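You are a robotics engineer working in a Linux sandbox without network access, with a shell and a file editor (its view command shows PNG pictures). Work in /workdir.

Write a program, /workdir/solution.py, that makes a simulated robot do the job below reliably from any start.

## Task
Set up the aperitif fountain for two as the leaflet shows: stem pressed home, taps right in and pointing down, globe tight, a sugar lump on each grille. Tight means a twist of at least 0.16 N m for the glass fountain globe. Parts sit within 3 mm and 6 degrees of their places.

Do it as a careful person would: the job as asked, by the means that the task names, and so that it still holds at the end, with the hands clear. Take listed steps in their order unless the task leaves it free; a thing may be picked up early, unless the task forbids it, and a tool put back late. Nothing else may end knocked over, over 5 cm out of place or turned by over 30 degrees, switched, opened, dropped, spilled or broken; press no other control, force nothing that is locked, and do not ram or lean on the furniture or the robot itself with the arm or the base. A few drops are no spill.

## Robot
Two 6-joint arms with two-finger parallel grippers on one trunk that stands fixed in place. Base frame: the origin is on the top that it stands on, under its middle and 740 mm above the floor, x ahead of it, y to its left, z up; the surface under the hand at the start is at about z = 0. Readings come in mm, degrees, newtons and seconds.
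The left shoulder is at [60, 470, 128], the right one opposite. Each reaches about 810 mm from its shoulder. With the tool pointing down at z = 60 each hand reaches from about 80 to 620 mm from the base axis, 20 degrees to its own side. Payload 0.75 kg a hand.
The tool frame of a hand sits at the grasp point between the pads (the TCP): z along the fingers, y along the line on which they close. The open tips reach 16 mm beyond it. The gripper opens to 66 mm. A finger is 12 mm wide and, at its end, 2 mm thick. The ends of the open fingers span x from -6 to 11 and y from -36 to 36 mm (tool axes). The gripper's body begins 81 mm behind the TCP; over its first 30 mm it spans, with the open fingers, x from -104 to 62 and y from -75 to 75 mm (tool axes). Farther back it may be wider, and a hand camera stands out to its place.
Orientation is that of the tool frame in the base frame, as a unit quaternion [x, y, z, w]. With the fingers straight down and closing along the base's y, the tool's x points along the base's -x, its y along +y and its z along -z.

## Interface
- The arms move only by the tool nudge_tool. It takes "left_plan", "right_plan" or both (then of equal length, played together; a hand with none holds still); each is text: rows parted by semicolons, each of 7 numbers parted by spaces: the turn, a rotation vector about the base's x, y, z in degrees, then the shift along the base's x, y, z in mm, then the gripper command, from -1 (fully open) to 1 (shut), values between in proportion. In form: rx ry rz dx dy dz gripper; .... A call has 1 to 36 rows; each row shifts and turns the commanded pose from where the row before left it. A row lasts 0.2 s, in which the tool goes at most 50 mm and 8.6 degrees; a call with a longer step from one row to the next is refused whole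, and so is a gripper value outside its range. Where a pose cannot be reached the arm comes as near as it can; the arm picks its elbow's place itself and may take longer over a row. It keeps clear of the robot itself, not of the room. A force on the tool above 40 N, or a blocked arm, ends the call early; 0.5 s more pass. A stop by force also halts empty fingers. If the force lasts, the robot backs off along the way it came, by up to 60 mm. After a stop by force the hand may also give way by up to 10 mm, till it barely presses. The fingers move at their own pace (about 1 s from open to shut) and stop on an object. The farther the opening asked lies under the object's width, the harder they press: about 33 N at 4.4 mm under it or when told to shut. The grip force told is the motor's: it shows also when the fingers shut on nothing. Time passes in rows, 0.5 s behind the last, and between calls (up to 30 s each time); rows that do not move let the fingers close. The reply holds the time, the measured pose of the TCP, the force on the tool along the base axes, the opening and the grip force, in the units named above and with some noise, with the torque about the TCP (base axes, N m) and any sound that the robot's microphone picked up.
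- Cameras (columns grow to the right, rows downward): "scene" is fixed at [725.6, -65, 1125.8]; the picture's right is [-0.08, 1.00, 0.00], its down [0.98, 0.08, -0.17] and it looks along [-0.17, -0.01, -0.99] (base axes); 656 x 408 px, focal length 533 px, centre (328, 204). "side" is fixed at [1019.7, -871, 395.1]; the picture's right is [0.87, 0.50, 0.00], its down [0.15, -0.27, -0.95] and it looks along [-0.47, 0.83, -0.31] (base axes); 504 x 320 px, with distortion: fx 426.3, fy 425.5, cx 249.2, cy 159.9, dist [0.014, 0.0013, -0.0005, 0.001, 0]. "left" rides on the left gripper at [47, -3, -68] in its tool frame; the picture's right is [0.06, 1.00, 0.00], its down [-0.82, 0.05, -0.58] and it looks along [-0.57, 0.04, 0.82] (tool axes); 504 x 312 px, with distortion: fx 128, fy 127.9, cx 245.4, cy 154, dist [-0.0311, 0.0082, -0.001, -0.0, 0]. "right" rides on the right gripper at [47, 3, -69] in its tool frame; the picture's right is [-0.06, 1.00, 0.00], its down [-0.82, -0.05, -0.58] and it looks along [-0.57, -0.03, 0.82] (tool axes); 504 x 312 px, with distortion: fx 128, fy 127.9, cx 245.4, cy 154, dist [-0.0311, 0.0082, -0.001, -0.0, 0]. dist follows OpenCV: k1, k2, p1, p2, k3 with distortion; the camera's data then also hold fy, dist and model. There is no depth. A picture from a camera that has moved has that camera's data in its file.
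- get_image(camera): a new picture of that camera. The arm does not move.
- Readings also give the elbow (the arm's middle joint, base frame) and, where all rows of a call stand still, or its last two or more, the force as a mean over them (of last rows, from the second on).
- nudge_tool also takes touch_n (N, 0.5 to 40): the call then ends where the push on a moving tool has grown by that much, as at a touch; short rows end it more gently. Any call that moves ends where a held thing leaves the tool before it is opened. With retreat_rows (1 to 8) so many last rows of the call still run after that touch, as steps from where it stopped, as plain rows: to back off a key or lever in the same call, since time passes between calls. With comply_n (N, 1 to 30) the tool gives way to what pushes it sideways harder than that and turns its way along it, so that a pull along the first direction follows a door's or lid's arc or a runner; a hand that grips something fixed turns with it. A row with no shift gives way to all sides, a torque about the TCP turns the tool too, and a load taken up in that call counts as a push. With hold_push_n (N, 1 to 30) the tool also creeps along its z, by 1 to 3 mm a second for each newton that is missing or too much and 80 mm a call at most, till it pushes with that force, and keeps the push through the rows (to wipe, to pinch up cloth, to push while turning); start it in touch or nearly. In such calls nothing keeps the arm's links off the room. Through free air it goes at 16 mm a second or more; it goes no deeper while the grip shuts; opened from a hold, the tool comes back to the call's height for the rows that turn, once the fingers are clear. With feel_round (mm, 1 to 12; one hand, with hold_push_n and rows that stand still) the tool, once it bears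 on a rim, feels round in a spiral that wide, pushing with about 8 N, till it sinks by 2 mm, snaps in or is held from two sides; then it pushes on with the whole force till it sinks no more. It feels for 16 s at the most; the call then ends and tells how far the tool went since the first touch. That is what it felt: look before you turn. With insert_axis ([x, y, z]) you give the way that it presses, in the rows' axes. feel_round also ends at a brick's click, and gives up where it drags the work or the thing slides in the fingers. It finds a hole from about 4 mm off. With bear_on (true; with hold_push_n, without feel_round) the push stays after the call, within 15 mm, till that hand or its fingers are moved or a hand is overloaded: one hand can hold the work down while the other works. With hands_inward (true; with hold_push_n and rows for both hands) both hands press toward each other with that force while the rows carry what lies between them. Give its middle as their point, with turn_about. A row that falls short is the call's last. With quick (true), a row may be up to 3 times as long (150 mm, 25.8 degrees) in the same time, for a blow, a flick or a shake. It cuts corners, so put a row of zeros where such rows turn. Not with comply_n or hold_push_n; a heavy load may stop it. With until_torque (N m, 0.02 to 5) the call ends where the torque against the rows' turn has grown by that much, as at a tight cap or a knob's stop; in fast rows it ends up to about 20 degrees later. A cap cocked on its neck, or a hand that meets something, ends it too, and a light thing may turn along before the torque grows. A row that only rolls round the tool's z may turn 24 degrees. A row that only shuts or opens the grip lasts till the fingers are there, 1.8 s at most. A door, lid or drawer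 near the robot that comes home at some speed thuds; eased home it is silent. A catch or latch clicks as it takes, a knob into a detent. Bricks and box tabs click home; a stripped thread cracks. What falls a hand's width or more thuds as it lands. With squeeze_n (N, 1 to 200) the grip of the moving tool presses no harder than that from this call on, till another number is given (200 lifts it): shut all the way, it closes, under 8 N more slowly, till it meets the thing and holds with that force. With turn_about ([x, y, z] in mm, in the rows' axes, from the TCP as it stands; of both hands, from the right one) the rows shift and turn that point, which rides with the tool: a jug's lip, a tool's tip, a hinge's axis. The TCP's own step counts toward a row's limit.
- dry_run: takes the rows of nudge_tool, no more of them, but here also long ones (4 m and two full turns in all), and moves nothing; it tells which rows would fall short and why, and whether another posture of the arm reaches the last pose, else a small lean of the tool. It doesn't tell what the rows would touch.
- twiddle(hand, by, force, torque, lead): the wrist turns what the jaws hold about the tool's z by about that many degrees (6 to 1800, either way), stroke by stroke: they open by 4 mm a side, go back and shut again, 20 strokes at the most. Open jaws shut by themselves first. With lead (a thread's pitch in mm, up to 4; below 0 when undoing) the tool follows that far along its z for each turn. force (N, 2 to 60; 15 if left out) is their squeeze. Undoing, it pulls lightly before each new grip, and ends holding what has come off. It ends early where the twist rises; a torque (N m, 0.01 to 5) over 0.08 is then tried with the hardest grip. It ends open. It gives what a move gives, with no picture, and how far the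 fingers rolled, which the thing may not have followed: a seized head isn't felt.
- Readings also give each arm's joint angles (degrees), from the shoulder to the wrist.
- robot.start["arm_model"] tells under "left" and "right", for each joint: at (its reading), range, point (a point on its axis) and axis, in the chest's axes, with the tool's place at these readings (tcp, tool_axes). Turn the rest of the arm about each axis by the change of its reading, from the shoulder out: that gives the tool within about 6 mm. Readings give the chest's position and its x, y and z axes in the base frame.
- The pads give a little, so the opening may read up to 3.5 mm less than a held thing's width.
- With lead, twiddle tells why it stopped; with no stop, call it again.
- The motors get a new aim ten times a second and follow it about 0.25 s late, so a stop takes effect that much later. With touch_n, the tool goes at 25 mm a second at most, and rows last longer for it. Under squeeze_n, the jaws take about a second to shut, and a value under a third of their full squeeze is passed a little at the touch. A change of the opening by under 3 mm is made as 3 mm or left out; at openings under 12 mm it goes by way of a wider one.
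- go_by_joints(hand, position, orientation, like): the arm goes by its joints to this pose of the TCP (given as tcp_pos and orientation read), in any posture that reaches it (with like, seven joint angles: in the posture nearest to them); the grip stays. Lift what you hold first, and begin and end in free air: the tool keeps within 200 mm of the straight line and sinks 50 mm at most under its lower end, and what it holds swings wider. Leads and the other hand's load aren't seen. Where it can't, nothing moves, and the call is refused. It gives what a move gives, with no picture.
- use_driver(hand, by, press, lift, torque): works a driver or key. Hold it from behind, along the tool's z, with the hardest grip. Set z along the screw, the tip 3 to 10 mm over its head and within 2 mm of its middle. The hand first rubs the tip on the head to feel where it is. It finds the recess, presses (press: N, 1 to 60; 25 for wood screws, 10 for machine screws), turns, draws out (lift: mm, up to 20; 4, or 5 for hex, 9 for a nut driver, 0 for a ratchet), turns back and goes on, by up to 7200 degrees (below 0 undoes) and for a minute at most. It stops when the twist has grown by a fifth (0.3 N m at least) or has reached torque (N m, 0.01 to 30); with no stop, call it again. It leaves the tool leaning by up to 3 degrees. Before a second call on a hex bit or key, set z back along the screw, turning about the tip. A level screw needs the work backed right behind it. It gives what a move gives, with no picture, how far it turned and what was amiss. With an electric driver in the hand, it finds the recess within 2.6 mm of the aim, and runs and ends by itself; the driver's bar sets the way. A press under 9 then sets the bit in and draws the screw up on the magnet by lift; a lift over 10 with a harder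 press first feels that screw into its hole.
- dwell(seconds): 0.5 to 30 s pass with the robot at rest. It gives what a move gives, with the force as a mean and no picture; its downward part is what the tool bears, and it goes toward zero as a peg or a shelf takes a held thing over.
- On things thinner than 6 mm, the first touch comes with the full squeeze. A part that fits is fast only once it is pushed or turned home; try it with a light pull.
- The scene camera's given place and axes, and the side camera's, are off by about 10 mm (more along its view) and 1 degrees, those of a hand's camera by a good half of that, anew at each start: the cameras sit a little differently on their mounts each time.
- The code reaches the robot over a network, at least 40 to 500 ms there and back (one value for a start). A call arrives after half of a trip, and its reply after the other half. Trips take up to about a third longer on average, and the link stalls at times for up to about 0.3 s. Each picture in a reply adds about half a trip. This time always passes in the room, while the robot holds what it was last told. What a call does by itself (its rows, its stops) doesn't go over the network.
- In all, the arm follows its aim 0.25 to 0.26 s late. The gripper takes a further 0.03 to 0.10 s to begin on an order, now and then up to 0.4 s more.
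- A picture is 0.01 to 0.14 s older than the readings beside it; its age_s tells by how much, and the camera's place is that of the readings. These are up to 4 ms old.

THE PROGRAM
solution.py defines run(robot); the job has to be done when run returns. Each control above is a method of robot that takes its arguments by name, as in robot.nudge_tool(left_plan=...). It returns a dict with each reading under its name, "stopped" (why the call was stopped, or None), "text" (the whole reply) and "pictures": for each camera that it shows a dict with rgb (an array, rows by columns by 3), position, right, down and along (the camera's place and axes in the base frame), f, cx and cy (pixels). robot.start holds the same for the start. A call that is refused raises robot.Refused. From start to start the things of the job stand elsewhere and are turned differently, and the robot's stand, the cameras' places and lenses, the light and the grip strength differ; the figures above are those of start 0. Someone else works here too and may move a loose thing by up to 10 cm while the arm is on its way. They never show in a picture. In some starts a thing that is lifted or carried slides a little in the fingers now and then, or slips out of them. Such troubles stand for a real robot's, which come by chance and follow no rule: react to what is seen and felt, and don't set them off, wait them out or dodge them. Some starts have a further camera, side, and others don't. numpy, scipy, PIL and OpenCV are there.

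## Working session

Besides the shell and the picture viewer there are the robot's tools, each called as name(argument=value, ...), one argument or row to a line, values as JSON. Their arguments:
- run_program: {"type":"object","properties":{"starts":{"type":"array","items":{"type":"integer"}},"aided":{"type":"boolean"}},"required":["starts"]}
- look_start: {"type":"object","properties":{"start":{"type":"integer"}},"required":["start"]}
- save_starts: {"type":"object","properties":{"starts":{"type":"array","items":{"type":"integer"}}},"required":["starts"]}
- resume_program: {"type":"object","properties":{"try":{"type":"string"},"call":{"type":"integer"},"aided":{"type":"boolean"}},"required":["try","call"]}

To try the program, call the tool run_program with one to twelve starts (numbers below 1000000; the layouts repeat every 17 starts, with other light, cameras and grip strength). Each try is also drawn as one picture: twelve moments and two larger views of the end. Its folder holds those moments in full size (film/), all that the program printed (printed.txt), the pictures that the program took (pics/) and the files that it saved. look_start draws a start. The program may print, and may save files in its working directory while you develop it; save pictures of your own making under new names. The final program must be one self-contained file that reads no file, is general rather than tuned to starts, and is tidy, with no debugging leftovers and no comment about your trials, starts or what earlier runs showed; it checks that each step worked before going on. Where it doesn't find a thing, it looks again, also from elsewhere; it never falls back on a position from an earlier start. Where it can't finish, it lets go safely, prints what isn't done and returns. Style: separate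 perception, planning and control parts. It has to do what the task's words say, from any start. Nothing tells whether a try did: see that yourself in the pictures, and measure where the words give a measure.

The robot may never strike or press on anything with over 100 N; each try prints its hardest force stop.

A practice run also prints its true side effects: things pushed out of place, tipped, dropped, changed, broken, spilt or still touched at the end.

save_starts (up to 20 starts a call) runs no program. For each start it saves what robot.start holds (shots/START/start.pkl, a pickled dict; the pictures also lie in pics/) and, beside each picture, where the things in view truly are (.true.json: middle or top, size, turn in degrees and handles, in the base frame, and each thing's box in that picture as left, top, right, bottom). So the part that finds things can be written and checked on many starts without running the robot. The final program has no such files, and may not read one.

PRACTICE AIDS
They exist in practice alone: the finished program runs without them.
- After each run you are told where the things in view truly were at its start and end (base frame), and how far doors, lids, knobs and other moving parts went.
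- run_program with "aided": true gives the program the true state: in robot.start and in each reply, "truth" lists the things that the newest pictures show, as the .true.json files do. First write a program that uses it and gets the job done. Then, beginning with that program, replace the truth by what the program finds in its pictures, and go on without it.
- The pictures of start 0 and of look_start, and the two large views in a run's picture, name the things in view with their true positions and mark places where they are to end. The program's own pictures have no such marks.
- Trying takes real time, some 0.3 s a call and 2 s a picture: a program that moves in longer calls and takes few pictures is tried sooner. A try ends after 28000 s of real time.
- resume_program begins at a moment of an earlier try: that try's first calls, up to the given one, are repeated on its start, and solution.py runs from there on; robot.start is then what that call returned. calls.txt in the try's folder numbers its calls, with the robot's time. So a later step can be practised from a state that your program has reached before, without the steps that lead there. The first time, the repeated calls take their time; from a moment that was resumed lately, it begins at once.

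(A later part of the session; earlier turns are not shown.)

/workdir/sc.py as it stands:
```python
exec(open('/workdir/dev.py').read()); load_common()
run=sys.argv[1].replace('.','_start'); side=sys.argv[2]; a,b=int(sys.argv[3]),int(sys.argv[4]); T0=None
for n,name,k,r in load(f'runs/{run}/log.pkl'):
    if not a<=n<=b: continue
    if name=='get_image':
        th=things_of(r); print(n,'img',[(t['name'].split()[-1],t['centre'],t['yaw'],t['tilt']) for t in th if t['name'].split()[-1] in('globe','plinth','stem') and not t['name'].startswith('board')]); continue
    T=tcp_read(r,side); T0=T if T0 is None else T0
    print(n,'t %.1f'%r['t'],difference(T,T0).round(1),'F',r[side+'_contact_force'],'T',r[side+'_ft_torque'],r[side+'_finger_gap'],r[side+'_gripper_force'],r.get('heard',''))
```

```bash
cd /workdir; python3 sc.py 031.9 left 855 888 | sed 's/  */ /g' | cut -c1-150; ls runs | sed -n '/^01[5-9]\|^02[0-2]/p' | tr '\n' ' '; ls exp
```

```text
855 t 1775.6 [0. 0. 0. 0. 0. 0.] F [-2.3, -1.6, -4.1] T [-0.1, -0.13, 0.13] 54.9 10.9 
856 t 1776.6 [ 0.8 1.9 0.2 0.1 0.1 -0. ] F [-3.5, 3.0, -3.6] T [-0.01, -0.03, 0.07] 66.0 0.0 
857 t 1783.9 [ -1.5 -0.9 -21.6 5.9 7.1 81.6] F [-4.2, 5.2, -2.1] T [-0.07, -0.02, -0.1] 66.0 0.0 
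858 img [('plinth', [461.0, 0.0, 19.0], -54.0, 0), ('stem', [461.0, 0.0, 104.0], -53.0, 0), ('globe', [461.0, 2.0, 229.0], 101.0, 0)]
859 img [('plinth', [461.0, 0.0, 19.0], -54.0, 0), ('stem', [461.0, 0.0, 104.0], -53.0, 0), ('globe', [461.0, 2.0, 229.0], 101.0, 0)]
860 t 1786.6 [ -2.2 -0.9 -23.2 5.8 7.1 81.4] F [2.7, -4.4, 2.6] T [0.07, 0.09, 0.07] 66.0 0.1 
861 t 1788.4 [ -2.7 -1.4 -20.8 5.3 7.1 81.3] F [1.5, -3.5, 2.0] T [-0.04, -0.07, -0.01] 54.9 10.7 
862 t 1790.2 [ -2.5 -0.6 -19. 4.9 6.8 72.5] F [4.1, -7.8, 3.7] T [0.09, 0.0, 0.1] 54.9 10.7 
863 t 1792.1 [ -2.1 0. -16.6 4.2 6.2 64.3] F [2.4, -5.6, 3.3] T [0.03, 0.18, 0.04] 54.9 11.2 
864 t 1793.9 [ -1.6 0.6 -13.8 3.4 5.6 55.1] F [7.2, -8.0, 3.8] T [-0.12, 0.03, 0.06] 54.9 11.5 
865 t 1796.0 [ -0.8 0.5 -10.9 2.7 4.7 46.3] F [5.7, -6.3, -1.1] T [-0.11, -0.07, 0.06] 54.9 11.0 
866 t 1798.0 [ 0.1 -0.3 -8.5 2.3 4.1 37.2] F [-9.1, 8.4, -0.1] T [0.0, 0.04, 0.07] 54.9 10.9 
867 t 1799.8 [ 0.4 0.2 -5.5 1.5 3.1 28.2] F [-5.0, 5.0, 0.9] T [-0.11, -0.07, 0.04] 54.9 11.1 
868 t 1801.7 [ 1.2 -0.2 -3.3 0.9 2.3 18.9] F [-6.0, 5.7, 0.0] T [-0.09, -0.03, 0.08] 54.9 10.5 
869 t 1803.5 [ 0.8 0. -1.4 0.2 1.4 9.9] F [-7.3, 5.2, -0.6] T [-0.1, -0.04, 0.12] 54.9 10.6 
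870 t 1805.5 [ 0.6 0.4 -0.2 -0.4 0.4 0.6] F [-7.1, 4.9, -0.3] T [0.02, 0.01, 0.13] 54.9 10.3 
871 t 1806.5 [ 0.3 0.9 0. -0.3 0.4 0.4] F [1.4, -4.2, -3.5] T [-0.1, -0.08, 0.12] 54.9 10.8 
872 t 1807.6 [ 0.7 1.6 -1.1 -0.2 0.5 0.3] F [3.3, -2.9, 1.1] T [-0.02, 0.02, 0.0] 66.0 0.1 
873 t 1814.7 [ -0.7 -1.8 -24.2 5.9 7.2 81.1] F [-0.8, 1.0, -0.8] T [-0.09, -0.01, -0.02] 66.0 0.3 
874 img [('plinth', [461.0, 0.0, 19.0], -54.0, 0), ('stem', [461.0, 0.0, 104.0], -53.0, 0), ('globe', [462.0, 1.0, 229.0], 26.0, 0)]
875 img [('plinth', [461.0, 0.0, 19.0], -54.0, 0), ('stem', [461.0, 0.0, 104.0], -53.0, 0), ('globe', [462.0, 1.0, 229.0], 26.0, 0)]
876 t 1817.3 [ -3.3 -1. -24. 5.8 7.1 81.1] F [3.2, -5.2, 1.8] T [-0.01, 0.04, 0.06] 66.0 0.2 
877 t 1818.9 [ -3. -1.2 -24.6 5.3 7. 80.9] F [-0.4, -1.2, 2.8] T [-0.13, -0.02, -0.09] 66.0 0.3 
878 t 1821.0 [ -2.3 -1.1 -21.8 4.9 6.6 80.8] F [2.4, -4.6, 0.6] T [0.01, -0.18, 0.04] 55.8 10.8 
879 t 1822.8 [ -2.2 -1. -19.6 5.2 6.7 72.6] F [3.2, -6.4, 1.9] T [-0.07, -0.07, 0.08] 55.8 11.4 
880 t 1824.6 [ -1.6 -0.7 -17.1 4.6 6.2 63.6] F [3.7, -6.2, 2.8] T [0.11, -0.06, 0.07] 55.8 11.6 
881 t 1826.5 [ -1.3 -0.3 -14.3 3.6 5.4 55.1] F [6.7, -8.6, 2.3] T [0.03, 0.02, 0.12] 55.8 11.6 
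882 t 1828.5 [ -0.6 -0.1 -11.6 3. 4.8 46.2] F [6.7, -9.6, 0.3] T [0.0, -0.1, 0.14] 55.8 11.5 
883 t 1830.5 [ 0.3 -0.5 -8.8 2.4 4.1 37. ] F [-7.6, 5.2, 0.0] T [0.05, -0.29, 0.32] 55.8 11.3 
884 t 1832.5 [ 1. -1.3 -5.8 1.7 2.8 27.6] F [-8.2, 6.6, -0.1] T [0.15, -0.31, 0.31] 55.5 10.6 
885 t 1833.5 [ 1. -1.3 -5.5 1.9 2.9 27.3] F [-0.9, 0.1, 1.5] T [-0.04, -0.18, 0.17] 55.2 12.9 
886 t 1834.7 [ 0.6 -1. -5.9 2. 2.9 27.4] F [0.2, 0.7, -1.8] T [-0.08, -0.05, 0.05] 66.0 0.1 
887 t 1840.0 [ -3.3 -1.5 -23.4 6. 7.1 81.2] F [0.0, -0.4, 0.4] T [0.0, 0.02, 0.02] 66.0 0.0 
888 t 1842.0 [-31.7 6.7 0.4 6.5 7. 81.1] F [3.0, -6.7, 1.7] T [-0.07, -0.05, -0.06] 66.0 0.1 
015_start5 016_start3 016_start4 016_start9 017_start9 018_start9 019_start9 020_start9 022_start0 022_start1 022_start12 022_start7 a1.py
b1.py
common.py
gather.py
jit.py
jit2.py
p1.py
p2.py
resume.txt
s1.py
s2.py
skip.txt
```

```bash
cd /workdir; for r in 018 019 020; do echo == $r; grep -v "^    glide\|^  look\|settle\|travel" runs/${r}_start9/trace.txt | sed 's/  */ /g' | tail -22 | cut -c1-170; done
```

```text
== 018
 piece [-0.1 -1. 1.4 -0.1 -0.4 30.3] F [-1.4 -1.2 2.4] T [ 0.13 -0.15 0.09] gap 55.20 sur [ 0.1 1.45 -0.62 -0.1 0.56 0.49] 5.50 
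 piece [-0.5 -0.9 1.2 -0.2 -0.6 0.4] F [-2. -3. 2.1] T [-0.03 -0.16 0.13] gap 55.20 sur [ 0.08 2.02 -1.75 0.28 1.14 -0.04] 5.90 
 jaws 417 (66,) gap 66.00 grip 0.00
stroke 10 [ 0.12 0.77 1.71 -0.13 -0.19 -42.32] [480.0, -15.0, 229.0] 78.00 0 est [479.54 -15. 230.06] -51.55 0.22 [480.0, -16.0, 19.0] -11.00 0 est [479.23 -16.03 19.07] 
 jaws 422 (0, 8) gap 54.00 grip 7.90
 piece [ 0.3 -1.6 2.1 0.1 -0.2 60.3] F [7.7 7. 5.6] T [ 0. -0.04 0.12] gap 54.00 sur [ 0.14 -1.01 0.28 -0.45 -0.23 0.6 ] 8.00 
 piece [-0.1 -1.2 1.8 0. -0.2 30.2] F [-4.7 -4. 3.5] T [ 0.13 -0.11 0.1 ] gap 54.00 sur [ 0.1 1.46 -0.26 -0.26 0.16 0.52] 7.50 
 piece [-0.3 -0.8 1.1 0. -0.4 0.3] F [-3.2 -4.1 2.2] T [ 0.11 -0.04 0.11] gap 54.00 sur [ 0.02 1.76 -1.07 0.21 0.7 0.02] 8.30 
 jaws 427 (66,) gap 66.00 grip 0.20
stroke 11 [ 0.15 0.73 1.42 -0.11 -0.24 -42.31] [481.0, -16.0, 229.0] 19.00 0 est [479.55 -15.08 229.78] -51.64 0.25 [480.0, -16.0, 19.0] -11.00 0 est [479.26 -16.08 19.06
 jaws 436 (0, 8) gap 54.90 grip 5.80
 piece [ 0.8 -1.3 2.7 -0.3 -0.7 60.7] F [6. 5.7 3. ] T [ 0.01 -0.2 0.07] gap 54.00 sur [ 0.13 -1.09 0.35 -0.29 -0.16 1.1 ] 8.60 
 piece [ 0.9 -0.4 2. -0.3 -0.8 30.5] F [-2. -2.5 1.7] T [-0.05 -0.1 0.07] gap 54.00 sur [ 0.08 1.37 -0.53 0.23 0.58 0.64] 9.10 
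 piece [ 0.6 -0.6 1.8 -0.4 -0.7 0.5] F [-1.9 -5.5 1.2] T [-0.09 -0.16 0.31] gap 54.00 sur [ 0.07 1.75 -1.26 0.37 0.9 0.48] 8.20 
 jaws 441 (66,) gap 66.00 grip 0.00
stroke 12 [ 0.15 0.8 1.05 -0.07 -0.22 -42.21] [480.0, -18.0, 228.0] -70.00 0 est [479.46 -15.11 229.41] -51.55 0.22 [480.0, -16.0, 19.0] -11.00 0 est [479.16 -16.13 19.06
 jaws 446 (0, 8) gap 54.30 grip 5.80
 piece [ 1.8 -2.8 3. -0.3 -0.8 59.9] F [8.5 7.1 5.7] T [-0.03 -0.01 0.12] gap 54.60 sur [ 0.19 -0.73 -0.03 0.2 0.43 0.46] 6.30 
 piece [ 3.6 -1.5 2.3 -0.1 -0.7 30. ] F [ 1.4 -1.7 1.5] T [ 0.12 -0.16 0.07] gap 54.60 sur [ 0.33 1.2 -0.06 0.17 0.4 0.48] 6.40 
 piece [ 1.7 -1. 1.5 0.5 -0.6 0.1] F [-1.8 -5. 1. ] T [ 0.2 -0.03 0.25] gap 54.90 sur [ 0.23 1.71 -1. 0.23 0.86 -0.2 ] 6.10 
 jaws 451 (66,) gap 66.00 grip 0.10
stroke 13 [ 0.17 0.81 0.99 -0.05 -0.2 -42.21] [480.0, -18.0, 228.0] -81.00 0 est [479.47 -15.11 229.36] -51.58 0.20 [480.0, -16.0, 19.0] -11.00 0 est [479.16 -16.11 19.05
== 019
 # 503 ['stopped in row 12 (right hand): the held thing left the tool; the commanded pose is now the measured one']
torque 0.30 stopped in row 12 (right hand): the held thing left the tool; the commanded pose is now the measured one [ 16. -4.2 9.3 0.7 -2.3 -28. ] F [3.3 3.9 2. ] T [-0.
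 jaws 505 (66,) gap 66.00 grip 0.00
 seen [ 0.01 0.28 0.79 -0.05 -0.05 -0. ] [459.0, -46.0, 228.0] -103.00 0 est [479.54 -15.67 229.08] -9.27 0.09 [460.0, -45.0, 19.0] -34.00 0 est [479.35 -16.2 19.11] -10.
 jaws 512 (0, 200) gap 45.30 grip 32.60
shut F [-3.4 3.7 0.2] T [ 0.02 -0.15 -0.08] gap 45.00 sur [-0.75 0.16 0.02 -0.88 -0.37 0.36] 32.30
 # 514 ['stopped in row 15 (right hand): the held thing left the tool; the commanded pose is now the measured one']
torque 0.40 stopped in row 15 (right hand): the held thing left the tool; the commanded pose is now the measured one [-0.8 0.6 12.5 1.1 -0.9 -7.9] F [-2.4 -0.7 1.1] T [ 0
 jaws 516 (66,) gap 66.00 grip 0.10
 seen [ 0.01 0.28 0.79 -0.05 -0.05 -0. ] [459.0, -46.0, 228.0] -103.00 0 est [479.54 -15.67 229.08] -9.27 0.09 [460.0, -45.0, 19.0] -34.00 0 est [479.35 -16.2 19.11] -10.
 jaws 520 (0, 200) gap 45.30 grip 32.00
shut F [-7.3 0.3 0.2] T [ 0.03 -0.22 -0.26] gap 45.30 sur [-0.96 0.21 0.2 -0. -0.29 0.4 ] 32.30
 # 522 ['stopped in row 15 (right hand): the held thing left the tool; the commanded pose is now the measured one']
torque 0.50 stopped in row 15 (right hand): the held thing left the tool; the commanded pose is now the measured one [-1.4 1.7 11.2 0.6 -1.4 -8.5] F [-1.5 -2.6 -1.4] T [ 
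 jaws 524 (66,) gap 66.00 grip 0.10
 seen [ 0.01 0.28 0.79 -0.05 -0.05 -0. ] [460.0, -45.0, 228.0] -104.00 0 est [479.54 -15.67 229.08] -9.27 0.09 [460.0, -44.0, 19.0] -34.00 0 est [479.35 -16.2 19.11] -10.
 jaws 528 (0, 200) gap 45.90 grip 32.40
shut F [-2.3 4.4 3.4] T [-0.12 -0.03 -0.18] gap 45.90 sur [-0.99 0.41 -0.09 -0.36 0.16 -0.3 ] 32.90
 # 530 ['stopped in row 36 (right hand): the held thing left the tool; the commanded pose is now the measured one']
torque 0.70 stopped in row 36 (right hand): the held thing left the tool; the commanded pose is now the measured one [ 3.1 3.3 11.6 0.8 -2.1 -21.1] F [-0.2 -1.1 -0.6] T [
 jaws 532 (66,) gap 66.00 grip 0.10
 seen [ 0.01 0.28 0.79 -0.05 -0.05 -0. ] [460.0, -46.0, 228.0] -104.00 0 est [479.54 -15.67 229.08] -9.27 0.09 [460.0, -44.0, 19.0] -34.00 0 est [479.35 -16.2 19.11] -10.
== 020
 jaws 505 (66,) gap 66.00 grip 0.10
 seen [ 0.05 0.02 0.75 0.05 -0.06 0. ] [476.0, -47.0, 228.0] -99.00 0 est [475.94 -44.94 229.1 ] -26.85 0.08 [476.0, -45.0, 19.0] -29.00 0 est [475.82 -44.99 19.11] -28.0
 jaws 511 (0, 12) gap 55.50 grip 10.00
shut 12 F [3. 0.1 0.4] T [0.01 0.18 0.15] gap 55.20 sur [ 0.12 -0.25 0.31 0.05 -0.25 -0.26] 10.20
[[ 0.5 0.27 0.29 0.43 0.42 0.38]
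 [12.6 9.8 9.6 11.6 12.2 10.9 ]
 [54.6 53.7 51.3 51.6 51.9 51.3 ]
 [ 3.7 2.1 0.7 -1.7 -1.8 -3.2 ]]
 jaws 520 (66,) gap 66.00 grip 0.00
 seen [ 0.06 0.1 0.75 0.07 -0.07 0. ] [475.0, -55.0, 228.0] -104.00 0 est [474.6 -53.56 229.1 ] -32.34 0.10 [475.0, -53.0, 19.0] -34.00 0 est [474.44 -53.63 19.11] -33.57
shut 0 F [ 0.1 0.3 -0.7] T [ 0.04 -0.08 -0.07] gap 66.00 sur [ 0.12 -0.35 -0.1 -0.31 0.02 0.35] 0.00
Traceback (most recent call last):
 File "solution.py", line 1900, in run
 try: main(spy)
 ~~~~^^^^^
 File "solution.py", line 1917, in main
 for piece in np.array_split(hand.postures(arc[1:]),6):
 ~~~~~~~~~~~~~^^^^^^^^^
 File "solution.py", line 1532, in postures
 raise Trouble(f"the {self.side} hand cannot reach that far")
<run_path>.Trouble: the right hand cannot reach that far
```

```bash
cd /workdir; ls; wc -l src/*.py; cat build.sh; cat exp/resume.txt; ls runs 2>/dev/null | tail -5
```

```text
__pycache__
a1.py
a2.py
ba.py
build.sh
crop.py
d1.py
d2.py
d3.py
dev.py
e1.py
exp
f1.py
f2.py
f3.py
fit1.py
fit2.py
fit3.py
fit4.py
fit5.py
fit6.py
fit_finger.py
g1.py
g2.py
g3.py
g4.py
g5.py
g6.py
g7.py
g8.py
gb.py
gb2.py
gb3.py
gb4.py
gl1.py
gl2.py
gl3.py
gl4.py
h1.py
h2.py
h3.py
k1.py
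k2.py
k3.py
lg.py
ov.py
parts_dev.py
pics
pr.py
pr2.py
pr3.py
pr4.py
pr5.py
pr6.py
rect.py
rl.py
rp.py
rq.py
rq2.py
rq3.py
runs
sc.py
shapes_dev.py
shots
solution.py
src
src_ctx10
src_ctx11
src_ctx4
src_ctx6
src_ctx7
src_ctx9
st.py
start0
sub.py
t1.py
t10.py
t11.py
t12.py
t2.py
t3.py
t4.py
t5.py
t6.py
t7.py
t8.py
t9.py
tools_show.py
tr.sh
v
zz.py
   137 src/01_geometry.py
    69 src/02_arm.py
   161 src/03_shape.py
   108 src/04_parts.py
   189 src/04_parts2.py
   261 src/05_picture.py
   219 src/06_belief.py
   101 src/07_search.py
    42 src/07_search2.py
   193 src/08_room.py
   132 src/09_space.py
   263 src/10_grasp.py
   221 src/11_hand.py
   609 src/12_job.py
   129 src/kin0.py
  2834 total
#!/bin/bash
# ./build.sh [dev files...] -> solution.py
cd /workdir; cat $(ls src/[0-9][0-9]_*.py | LC_ALL=C sort) "$@" > solution.py; python3 -m py_compile solution.py && wc -l solution.py
/workdir/runs/030_start9/ck/0622_next.pkl
030_start3
030_start4
030_start6
030_start9
031_start9
```

```bash
cd /workdir; cat src/12_job.py
```

```text
class Scout:
    """Brings the cameras to where they show what has to be known."""

    PARTS = (GRILLE, GRILLE, STEM, GLOBE, TAP, TAP, GLASS, GLASS, LUMP, LUMP, KEY, KEY)     # the plainest first
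    GUESSED = [3, 3, 4, 8, 8, 8]

    def __init__(self, robot):
        self.robot = robot
        self.room = Room(robot.start)
        self.hands = {}
        self.hands.update((side, Hand(robot, self.room, side, self.hands)) for side in SIDES)
        self.plinth, self.parts, self.seats = None, [], []

    def photograph(self, camera):
        return Picture(camera, self.robot.get_image(camera=camera)["pictures"][camera])

    def look(self, camera, bodies=None):
        picture = self.photograph(camera)
        self.room.see(picture, bodies)
        return picture

    def park(self, *sides):
        for hand in (self.hands[side] for side in sides):
            if np.abs(hand.linkage.joints - Hand.PARKED).max() > 10:
                hand.travel(Hand.PARKED + hand.linkage.offsets)

    def view(self, side, point, reach, earlier=(), **options):
        """Brings a hand's camera to see a point; gives its line of sight."""
        posture, line = plan_view(self.room, side, point, reach, earlier, **options)
        if posture is None:
            raise Trouble(f"the {side} camera finds no place to look from")
        self.hands[side].travel(posture)
        return line

    def outlooks(self):
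        """Pictures of the whole table: from the fixed camera, then from above one area after the other."""
        self.park(*SIDES)
        yield self.look("scene")
        for x, y in itertools.product((560, 370), (330, -330, 110, -110)):
            side = SIDES[int(y < 0)]
            self.park(OTHER[side])
            self.view(side, np.array([x, y, 0.0]), 230)
            yield self.look(side)

    def loose(self, kind=None):
        """The parts that are not in a seat."""
        seated = [seat.part for seat in self.seats]
        return [part for part in self.parts if part not in seated and kind in (None, part.kind)]

    def survey(self):
        """Moves the arms out of the view, and finds all that lies on the table."""
        room = self.room
        for hand in self.hands.values():
            hand.command_directly(Hand.PARKED)
        for side in SIDES:
            if not any(room.calibrate_mount(self.photograph(side)) for _ in range(3)):
                raise Trouble(f"the {side} camera does not show its fingers")
        picture = self.photograph("scene")
        finder = Finder(room, picture)
        room.front = finder.table_front()
        for kind, pose in finder.flat_things(BOARDS, 2):
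            room.add(kind, pose, ROUGHLY_FLAT)
        self.plinth = room.add(PLINTH, np.eye(4), ROUGHLY_FLAT)
        self.find_plinth(itertools.chain([picture], self.outlooks()))
        for side in SIDES:
            self.look(side)
        finder = Finder(room, picture)
        leaflet = finder.leaflet()
        if leaflet is not None:
            room.add(LEAFLET, leaflet, np.zeros(6))
        room.clutter = finder.clutter()
        self.parts = [room.add(kind, np.eye(4), np.zeros(6)) for kind in self.PARTS]
        self.guess_parts(picture)

    def find_plinth(self, pictures):
        """Finds the plinth in one of some pictures: anywhere while it is bare, else near where it was."""
        plinth, former, laden = self.plinth, self.plinth.pose(), any(seat.part for seat in self.seats)
        for picture in pictures:
            plinth.known = False
            finder = Finder(self.room, picture)
            for pose in [finder.moved(plinth)] if laden else [pose for _, pose in finder.flat_things([PLINTH], 1)]:
                plinth.reset(None, pose, [6, 6, *ROUGHLY_FLAT[2:]] if laden else ROUGHLY_FLAT)
                plinth.known = True
                self.room.see(picture)
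                if picture.matches[plinth] > 0.45 and picture.inside(picture.project(apply(plinth.pose(), plinth.shape.hull))).mean() > 0.8:
                    return
                plinth.reset(None, former, ROUGHLY_FLAT)
            plinth.known = laden
        raise Trouble("the plinth is nowhere to be seen")

    def guess_parts(self, picture, first=None, shunned=()):
        """Assigns the parts that have not been seen from close by to what a picture shows."""
        unsure = sorted((part for part in self.loose() if not part.inspected), key=lambda part: part is not first)
        for part in unsure:
            part.known = False
        finder = Finder(self.room, picture)
        for part in unsure:
            pose = finder.part(part.kind, shunned if part is first else ())
            if pose is not None:
                self.room.lay(part, pose, self.GUESSED)

    def fit(self, part, views, tumbled=False):
        """Fits a part that lies about where it is believed to be; tells whether it is there."""
        part.known = False
        views = [(picture, [b for b in blockers if b[0] is not part.shape]) for picture, blockers in views]
        pose, match, _ = fit_lying(part.kind, self.room.under(part.middle()), views, 12 if part.shape.radius > 25 else 21, tumbled)
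        part.inspected = match > part.kind.least_match and tinge(part.kind, pose, views) > 0.4 and self.room.has_room(part.kind, pose)
        part.known = True
        if part.inspected:
            self.room.lay(part, pose, [1.5] * 3 + [3] * 3)
            self.room.see(views[-1][0], [part])
            part.inspected = part.match is None or part.match > 0.7 * part.kind.least_match
        return part.inspected

    def inspect(self, part):
        """Looks at a part from close by and from two sides; gives the pictures."""
        room, side, size = self.room, SIDES[int(part.middle()[1] < 0)], part.shape.radius
        landmark, lines, taken = room.landmark(part.middle()), [Z] * part.shape.glassy, []
        self.park(OTHER[side])
        part.known = False
        room.suspect.append((Balls(room.under(part.middle())[None], np.array([min(2 * size, 110)])), np.eye(4)))
        for _ in range(2):
            lines.append(self.view(side, part.middle(), 80 + 1.1 * size, lines, but=part))
            picture = self.look(side)
            taken.append((picture, inverse(landmark.pose()) @ picture.pose, room.blockers(side)))
        for picture, pose, _ in taken:
            picture.pose = landmark.pose() @ pose
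        views = [(picture, blockers) for picture, _, blockers in taken]
        if self.fit(part, views, tumbled=True):
            for other in self.loose():
                if other.known and not other.inspected and norm(other.middle() - part.middle()) < 40 + size + other.shape.radius:
                    self.fit(other, views)
                    other.inspected = False
        return taken[0][0]

    def locate(self, part):
        """Makes sure of where a loose part is, and seeks it all over the table if it is not where it was."""
        outlooks, shunned = self.outlooks(), []
        for _ in range(16):
            if part.known:
                close_up, spot = self.inspect(part), part.middle()
                if part.inspected:
                    return self.room.suspect.clear()
                shunned.append(spot)
                part.known = False
                pose = Finder(self.room, close_up).part(part.kind, shunned[:-1], spot) if len(shunned) % 2 else None
            else:
                picture = next(outlooks, None)
                if picture is None:
                    break
                if picture.camera == "scene":
                    self.guess_parts(picture, part, shunned)
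                pose = None if part.known else Finder(self.room, picture).part(part.kind, shunned)
            if pose is not None:
                self.room.lay(part, pose, self.GUESSED)
        raise Trouble(f"a {part.kind.name} is nowhere to be seen")


class Worker(Scout):
    """Takes, carries and fits single things."""

    PECKS = [np.zeros(3), np.zeros(3), *circle(1.2, 5)[[0, 2, 4, 1, 3]], *circle(2.4, 8)[[0, 3, 6, 1, 4, 7, 2, 5]]]

    def grasp(self, part, transfer):
        """Shuts a hand on a part."""
        hand = self.hands[transfer.side]

        def behind(back):
            return part.pose() @ transfer.alike @ transfer.grip @ shift(-back * Z)

        def make_sure():
            part.loosen([0.7] * 3 + [0.5] * 3, shift(part.middle()))
            self.look(hand.side)
            return part.seen()

        self.park(OTHER[hand.side])
        hand.opening = opening_for(transfer.width)
        hand.travel(behind(BACK_OFF))
        if not make_sure():
            raise Trouble(f"the {part.kind.name} is not where it was")
        hand.glide(behind(18))
        if make_sure():
            hand.settle(behind(18), 1.3, transfer.middle, np.diag([1, 1, 0.3]) @ inverse(behind(0))[:3, :3])
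            hand.glide(behind(0), 6)
            if hand.settle(behind(0), 1.5, transfer.middle, tries=3) < 3.5:
                hand.set_jaws(0, FITS[part.kind].squeeze)
                if abs(hand.tool.gap + 1 - transfer.width) < 3.5:
                    return hand
        hand.set_jaws(opening_for(transfer.width))
        hand.back_off()
        raise Trouble(f"the fingers did not get hold of the {part.kind.name} as planned")

    def take(self, part, transfer):
        """Shuts a hand on a part, which the pads line up and which then goes with them."""
        hand = self.grasp(part, transfer)
        pinch, planned = hand.tool.pose() @ shift(transfer.middle), transfer.grip @ shift(transfer.middle)
        hand.pinch, hand.roll, hand.match = transfer.middle, transfer.roll, 0.0
        self.hold(hand, part, slid(pinch @ inverse(planned), part.pose() @ transfer.alike, pinch, hand.roll))
        return hand

    def hold(self, hand, part, pose):
        """Notes that a part has newly come to lie in a hand."""
        part.reset(hand.tool, pose, [0.3, 0.4, 0.3, 1.4, 1, 1.4], hand.pads())
        self.allow_slip(hand, part, 1.2)

    def allow_slip(self, hand, part, share):
        """Allows for a part's sliding, turning and rolling between the pads."""
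        part.loosen(share * np.array([1, 0.1, 1, 0.5, 2, 0.5]), hand.pads())
        if hand.roll.any():
            part.loosen([0, 0, 0, 0, 0, 2 * share ** 2], frame(place(hand.pads()), part.pose()[:3, :3] @ hand.roll, hand.pads()[:3, 1]))

    def lift(self, part, transfer):
        hand = self.take(part, transfer)
        hand.weight = FITS[part.kind].weight
        hand.glide(shift(transfer.lift) @ hand.tool.pose(), 14, free=False)
        self.check_hold(hand, part)
        return hand

    def check_hold(self, hand, part, across=False):
        """Sees how a part lies in the fingers, where it may have slid; gives the pictures.

        How far it is from the hand's own camera is best told by the other hand's, which looks across.
        """
        if hand.tool.gap < 3:
            raise Trouble(f"the {part.kind.name} slipped out of the fingers")
        self.allow_slip(hand, part, 1)
        pictures = [self.look(hand.side)]
        if across:
            line = part.middle() - place(pictures[0].pose)
            part.loosen([0, 0, 50 / part.shape.radius, 0, 0, 0], frame(place(hand.pads()), line, hand.pads()[:3, 1]))
            pictures.append(self.look(OTHER[hand.side]))
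        if not all(picture.shows(part) for picture in pictures) or pictures[0].matches[part] < hand.match - 0.12:
            self.refit_held(hand, part, pictures)
        hand.match = pictures[0].matches[part] if pictures[0].shows(part) else hand.match
        return pictures

    def refit_held(self, hand, part, pictures):
        """Seeks a part all over the pads, and takes the new fit if it is clearly the better one."""
        for picture in pictures:
            picture.pose = self.room.cameras[picture.camera].pose()
        views = [(picture, self.room.blockers(picture.camera, part)) for picture in pictures]
        pose, match, merit = fit_held(part, hand.pads(), hand.roll, views)
        if match > part.kind.least_match and merit > polish(part.kind, part.pose(), views, STILL)[2] + 0.06:
            self.hold(hand, part, slid(part.pose(), pose, hand.pads(), hand.roll))
            for picture in pictures:
                self.room.see(picture, [part])

    def let_go(self, hand, part, host):
        hand.weight = 0
        hand.relax()
        part.reset(host, part.pose(), [1] * 3 + [2] * 3, shift(part.middle()))
        hand.set_jaws(opening_for(hand.tool.gap + 1, False))
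        hand.back_off()

    def put_down(self, hand, part, goal=None):
        """Lays a held part down: in a pose, or else on any free spot."""
        if goal is None:
            goal, alike = plan_laying_down(self.room, hand.side, part)
            if goal is None:
                raise Trouble(f"there is no room for the {part.kind.name}")
            self.hold(hand, part, part.pose() @ alike)
        hand.travel(shift(25 * Z) @ goal @ inverse(part.local), 30)
        self.check_hold(hand, part)
        hand.glide(shift(7 * Z) @ goal @ inverse(part.local), 6)
        hand.press(shift(-6 * Z) @ goal @ inverse(part.local), Z, hand.pinch, 1.5)
        self.let_go(hand, part, self.room.landmark(part.middle()))
        part.inspected = False

    def line_up(self, hand, part, seat, height, aside=0, tolerance=0.7):
        fit = FITS[part.kind]
        weights = (np.eye(3) - 0.75 * np.outer(fit.way, fit.way)) @ inverse(seat.pose())[:3, :3]
        hand.settle(seat.holding(part, height, aside), tolerance, apply(part.local, fit.tip), weights, 5)

    def watch(self, hand, part, seat, lines):
        """Brings the other hand's camera to see the mouth of a seat across some earlier lines of sight."""
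        fit = FITS[part.kind]
        mouth = apply(seat.pose(), fit.tip + fit.way * (fit.depth + 8))
        own = mouth - place(self.room.cameras[hand.side].pose())
        lines.append(self.view(OTHER[hand.side], mouth, 115, [seat.way(), (lines or [own])[-1]], keep_off=22, but=part))

    def measure(self, hand, part, seat, lines):
        """Sees a held part and the plinth with both hands' cameras, if need be from elsewhere."""
        for left in (2, 1, 0):
            pictures = self.check_hold(hand, part, across=True)
            missing = [body for body in (part, self.plinth) if not any(picture.shows(body) for picture in pictures)]
            if not missing:
                return
            if not left:
                raise Trouble(f"the {missing[0].kind.name} is not where it should be")
            self.watch(hand, part, seat, lines)

    def insert(self, hand, part, seat):
        """Tries places round the likeliest one till a part goes into its seat; tells whether it snapped in."""
        fit, lines = FITS[part.kind], []
        hand.travel(seat.holding(part, fit.depth + HOVER), 30)
        self.check_hold(hand, part)
        hand.glide(seat.holding(part, fit.depth + 11))
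        for count, peck in enumerate(apply(frame(np.zeros(3), fit.way, Y), self.PECKS)):
            if count % 4 == 0:
                self.watch(hand, part, seat, lines)
            if count == 0:
                self.measure(hand, part, seat, lines)
                self.line_up(hand, part, seat, fit.depth + 5, tolerance=1.2)
            self.measure(hand, part, seat, lines)
            self.line_up(hand, part, seat, fit.depth + 3, peck)
            hand.press(seat.holding(part, fit.inside - 1.5, peck), seat.way(), apply(part.local, fit.tip), fit.probe, lead=2)
            if seat.height(part) < fit.inside:
                if self.press_home(hand, part, seat):
                    return True
                if fit.deep:
                    hand.relax()
                    self.measure(hand, part, seat, lines)
                if seat.height(part) < fit.thread + 4 and norm(seat.aside(part)) < 3.5:
                    return False
            hand.relax()
            hand.glide(seat.holding(part, fit.depth + 7), 4)
            self.jolted(seat)
        raise Trouble(f"the {part.kind.name} does not go in")

    def jolted(self, seat):
        """Allows for what a touch may have done to the plinth and to a tap in its socket."""
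        self.plinth.loosen([0.5, 0.5, 0, 0, 0, 0.3])
        if seat.host.kind is TAP:
            seat.host.loosen([0.3] * 3 + [0.7] * 3, seat.host.pose())

    def press_home(self, hand, part, seat):
        """Pushes a part to the end of its seat; tells whether it snapped in."""
        fit = FITS[part.kind]
        hand.press(seat.holding(part, -fit.beyond, seat.aside(part)), seat.way(), apply(part.local, fit.tip), fit.force, lead=3)
        self.jolted(seat)
        return bool(hand.heard)

    def drag(self, transfer):
        """Slides the plinth over the table by its socket, bearing some of its weight, till it twists in the fingers."""
        hand, plinth, force = self.take(self.plinth, transfer), self.plinth, 5
        hand.push_point, hand.weight = hand.pinch, FITS[PLINTH].weight
        for _ in range(12):
            before, rest = plinth.pose(), difference(transfer.goal, plinth.pose()) * [1, 1, 0, 0, 0, 1]
            size = max(norm(rest[:2]), 2 * abs(rest[5]))
            if size < 7 or hand.tool.gap > transfer.width + 4.5:
                break
            step = rest * min(1, 25 / size)
            hand.push = force * rest[:3] / size
            hand.glide(flattened(nudged(before, step)) @ inverse(plinth.local), 8, free=False)
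            plinth.loosen([1, 1, 1, 1, 1, 5], plinth.pose() @ shift(32 * Z))
            self.look(hand.side)
            force += 3 * (distance(plinth.pose(), before)[0] < 0.6 * norm(step[:2]))
        self.release_plinth(hand)

    def release_plinth(self, hand):
        hand.weight = 0
        hand.relax()
        hand.set_jaws(opening_for(hand.tool.gap))
        self.plinth.reset(None, flattened(self.plinth.pose()), [4, 4, 0.3, 0.1, 0.1, 5])
        self.look(hand.side)
        hand.back_off()
        self.look(hand.side)

    def stroke(self, hand, seat, start, sweep, limits=None):
        """Turns a hand clockwise about a seat, till the twist passes the limit of a piece of the way.

        Gives the twists that were read, and the postures that lead back.
        """
        axis = seat.pose()
        arc = hand.postures(turn_about(place(axis), axis[:3, 2], -np.arange(0, sweep + 1, 3.0)) @ start)
        twists = []
        for first in range(1, len(arc) - 2, 3):
            hand.follow(arc[first:first + 3], 18, free=False)
            twists.append(hand.reply[hand.side + "_ft_torque"][2])
            if limits is not None and len(twists) > 1 and np.all(twists[-2:] > limits[len(twists) - 2:len(twists)]):
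                break
        hand.relax()
        return np.array(twists), arc[3 * len(twists)::-1]

    def screw(self, globe, seat):
        """Turns the globe down its stud, stroke by stroke, till it resists with more than the twist asked for."""
        at, choices = seat.pose() @ shift(3 * Z), grips(GLOBE)
        plans = {side: plan_stroke(Space(self.room, side, [globe], alone=True), at, choices.poses, 0 * Z, choices.costs) for side in SIDES}
        side = max(SIDES, key=lambda side: plans[side][1])
        hand, (grip, sweep) = self.hands[side], plans[side]
        if sweep < 27:
            raise Trouble("no hand can turn the globe")
        self.park(OTHER[side])
        hand.opening = Tool.OPEN
        hand.travel(at @ grip @ shift(-BACK_OFF * Z))
        self.room.suspect.append(Space(self.room, side).swept(turn_about(place(at), Z, -np.arange(0, sweep + 1, 12)) @ at @ grip))
        with contextlib.suppress(Trouble):
            self.view(OTHER[side], apply(at, 10 * Z), 150, [Z], keep_off=22, but=globe)
        self.room.suspect.clear()
        free, turned, tight = [], 0, False
        while not tight and turned < 2200:
            self.plinth.loosen([1, 1, 0, 0, 0, 1])
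            globe.loosen([0.2, 0.2, 1, 0.2, 0.2, 0])
            for camera in SIDES:
                self.look(camera)
            start = seat.pose() @ shift(Z * seat.height(globe)) @ grip
            hand.glide(start, 25)
            hand.settle(start, 1.5)
            if free:
                hand.set_jaws(0, 13 + max(0, turned - 1250) / 40)
            limits = np.quantile(free, 0.3, 0) + TIGHT if free else None
            twists, way_back = self.stroke(hand, seat, start, sweep, limits)
            hand.set_jaws(Tool.OPEN)
            hand.follow(way_back, 30)
            turned += 9 * len(twists) * bool(free)
            tight = bool(free) and np.all(twists[-2:] > limits[len(twists) - 2:len(twists)]) and (seat.height(globe) < 2 or turned > 1000)
            if len(twists) == sweep // 9:
                free.append(twists)
        hand.back_off()
        if not tight:
            raise Trouble("the globe does not get tight")


class Job(Worker):
    """Does the steps of the leaflet in their order, checks each, and mends what goes wrong."""

    MOST_TROUBLES, MOST_MENDINGS, MOST_DRAGS = 16, 4, 4

    def __init__(self, robot):
        super().__init__(robot)
        self.plinth_placed = self.reviewed = False
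        self.drags = 0

    def prepare(self):
        self.survey()
        for kind, host, places in STEPS:
            self.seats += [Seat(kind, body, local, FITS[kind].thread) for body in self.room.of_kind(host) for local in places]

    def place_plinth(self):
        self.drags += 1
        transfer = plan_plinth(self.room, self.plinth) if self.drags <= self.MOST_DRAGS else None
        if transfer:
            self.drag(transfer)
            if (self.plinth.match or 0) < 0.55:
                self.recover()
        self.plinth_placed = not transfer

    def choose(self, seats):
        """The part that is to go next toward one of the open seats of a step, that seat, and the transfer."""
        parts = self.loose(seats[0].kind)
        for part in parts:
            if not part.inspected:
                self.locate(part)
        return plan_pairing(self.room, parts, seats)

    def fill(self, part, seat, transfer):
        """Takes a part to a seat, or lays it down where that is easier next time."""
        part.inspected = False
        if not transfer.side:
            raise Trouble(f"no hand can take the {part.kind.name} to its place")
        if transfer.detour:
            return self.put_down(self.lift(part, transfer), part, transfer.goal)
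        hand = self.lift(part, transfer)
        seat.part = None
        cost, _, alike = plan_leaving(self.room, hand.side, part, seat.pose()[None], approach(seat))
        if cost > transfer.cost + 5:
            return self.put_down(hand, part)
        sweep = 0
        if part.kind is GLOBE:
            grip, sweep = plan_stroke(Space(self.room, hand.side, alone=True), seat.pose(), inverse(part.local)[None], approach(seat))
            alike = inverse(grip @ part.local) if sweep else alike
        self.hold(hand, part, part.pose() @ alike)
        snapped = self.insert(hand, part, seat)
        if sweep > 8:
            hand.push = -2 * Z
            self.stroke(hand, seat, hand.tool.pose(), min(sweep, 45))
        self.leave(hand, part, seat, snapped)

    def leave(self, hand, part, seat, snapped=False):
        """Lets go of a part in its seat, and checks how it sits."""
        seat.part, part.inspected = part, True
        self.let_go(hand, part, seat.host)
        self.confirm(seat, snapped)

    def confirm(self, seat, snapped=False):
        """Checks from several sides how a part sits; the seat is done if it sits as it should."""
        part, fit, lines = seat.part, FITS[seat.kind], []
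        lengthwise, tilt, spin = (0.3, 0.3, 0.3) if snapped else (2.5 if fit.deep else 0.4, 1, 2.5)
        sigma = np.where([*fit.way, *fit.way], [lengthwise] * 3 + [spin] * 3, [fit.play] * 3 + [tilt] * 3)
        part.reset(seat.host, seat.pose() @ shift(fit.way * seat.unscrewed), sigma, seat.pose())
        sightings, seat.done = 0, False
        for count, side in enumerate(SIDES * 2):
            if count > 1:
                lines.append(self.view(side, part.middle(), 100 + part.shape.radius, [Z, *lines], keep_off=22, but=part))
            sightings += self.look(side).shows(part)
            if sightings > 1 and seat.holds(part):
                break
        if not sightings:
            seat.part, part.known, part.inspected = None, False, False
        seat.done = bool(sightings) and seat.holds(part) and not seat.unscrewed

    def review(self):
        """Looks over the fountain from both sides, and checks again each part that does not show in its place."""
        seats, pictures, lines = [seat for seat in self.seats if seat.done], [], [Z]
        for seat in seats:
            seat.part.loosen([1.2, 0, 0, 0, 0, 0] if seat.kind is TAP else np.array([1, 1, 0.3, 1, 1, 2]) * FITS[seat.kind].play, seat.pose())
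        for side in SIDES:
            self.park(OTHER[side])
            lines.append(self.view(side, apply(self.plinth.pose(), 130 * Z), 170, lines, keep_off=30))
            pictures.append(self.look(side))
        for seat in reversed(seats):
            if not (any(picture.shows(seat.part) for picture in pictures) and seat.holds(seat.part)):
                if not any(other.part and other.rests_on(seat) for other in self.seats):
                    self.confirm(seat)
        self.reviewed = True

    def mend(self, seat):
        """Goes on with a part that is in its seat but not home."""
        part, fit = seat.part, FITS[seat.kind]
        if seat.unscrewed and seat.holds(part):
            self.screw(part, seat)
            seat.unscrewed, seat.done = 0, True
            return
        seat.mendings += 1
        if seat.mendings > self.MOST_MENDINGS:
            raise Trouble(f"the {part.kind.name} does not sit right")
        within = seat.height(part) < fit.inside and fit.deep and not fit.thread and norm(seat.aside(part)) < 3
        way = seat.way() * (3 if within else fit.depth + 9)
        transfer = plan_either(self.room, part, seat.pose(), way, way)
        if not transfer.side:
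            raise Trouble(f"no hand can get at the {part.kind.name}")
        if not within:
            return self.fill(part, seat, transfer)
        hand = self.take(part, transfer)
        self.leave(hand, part, seat, self.press_home(hand, part, seat))

    def empty(self, hand):
        """Lays down what a hand holds, or notes where it may have fallen."""
        hand.relax()
        part = self.room.held_by(hand.side)
        if part is self.plinth:
            self.release_plinth(hand)
        elif part and hand.tool.gap < 3:
            self.room.lay(part, shift(self.room.under(part.middle())) @ lying_poses(part.kind, 360)[0], self.GUESSED)
            hand.weight, self.reviewed = 0, False
        elif part:
            self.park(OTHER[hand.side])
            seat = min((seat for seat in self.seats if seat.kind is part.kind), key=lambda seat: norm(seat.offset(part)))
            if seat.height(part) < FITS[part.kind].inside and norm(seat.aside(part)) < 3:
                return self.leave(hand, part, seat)
            if norm(seat.offset(part)) < norm(approach(seat)):
                hand.glide(shift(approach(seat) - seat.way() * seat.height(part)) @ hand.tool.pose(), 6, free=False)
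            self.put_down(hand, part)
        elif hand.opening == 0:
            hand.set_jaws(Tool.OPEN)
            hand.back_off()

    def recover(self):
        """Empties the hands, takes them out of the way, and sees whether the plinth is where it was."""
        for hand in self.hands.values():
            self.empty(hand)
        self.park(*SIDES)
        self.plinth.loosen([3, 3, 0, 0, 0, 1.5])
        if self.look("scene").matches[self.plinth] < 0.5:
            self.find_plinth(self.outlooks())

    def advance(self):
        """Does the next thing that is to be done; tells whether there was any."""
        undone = [seat for seat in self.seats if not seat.done]
        seats = [seat for seat in undone if seat.kind is undone[0].kind]
        begun = [seat for seat in seats if seat.part]
        if not self.plinth_placed:
            self.place_plinth()
        elif not self.reviewed and not begun and all(seat.kind is GLOBE for seat in seats):
            self.review()
        elif seats:
            self.reviewed = self.reviewed and seats[0].kind is GLOBE and not begun
            self.mend(begun[0]) if begun else self.fill(*self.choose(seats))
        else:
            return False
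        return True

    def withdraw(self):
        """Leaves with empty hands: what cannot be laid on a free spot is lowered where it is."""
        for hand in self.hands.values():
            with contextlib.suppress(Trouble):
                self.empty(hand)
            part = self.room.held_by(hand.side)
            with contextlib.suppress(Trouble):
                if part:
                    hand.press(shift(-Z * apply(part.pose(), part.shape.hull)[:, 2].min()) @ hand.tool.pose(), Z, hand.pinch, 1.5, lead=8)
                    self.let_go(hand, part, None)
        for side in SIDES:
            with contextlib.suppress(Trouble):
                self.park(side)

    def run(self):
        troubled = False
        for _ in range(self.MOST_TROUBLES):
            try:
                if not self.seats:
                    self.prepare()
                elif troubled:
                    self.recover()
                while self.advance():
                    pass
                break
            except Trouble as trouble:
                print(f"Trouble: {trouble}.")
                troubled = True
        self.withdraw()
        undone = [seat.kind.name for seat in self.seats if not seat.done] if self.seats else ["everything"]
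        print("Not done: " + ", ".join(undone) + "." if undone else "The fountain is set up.")


def run(robot):
    Job(robot).run()
```

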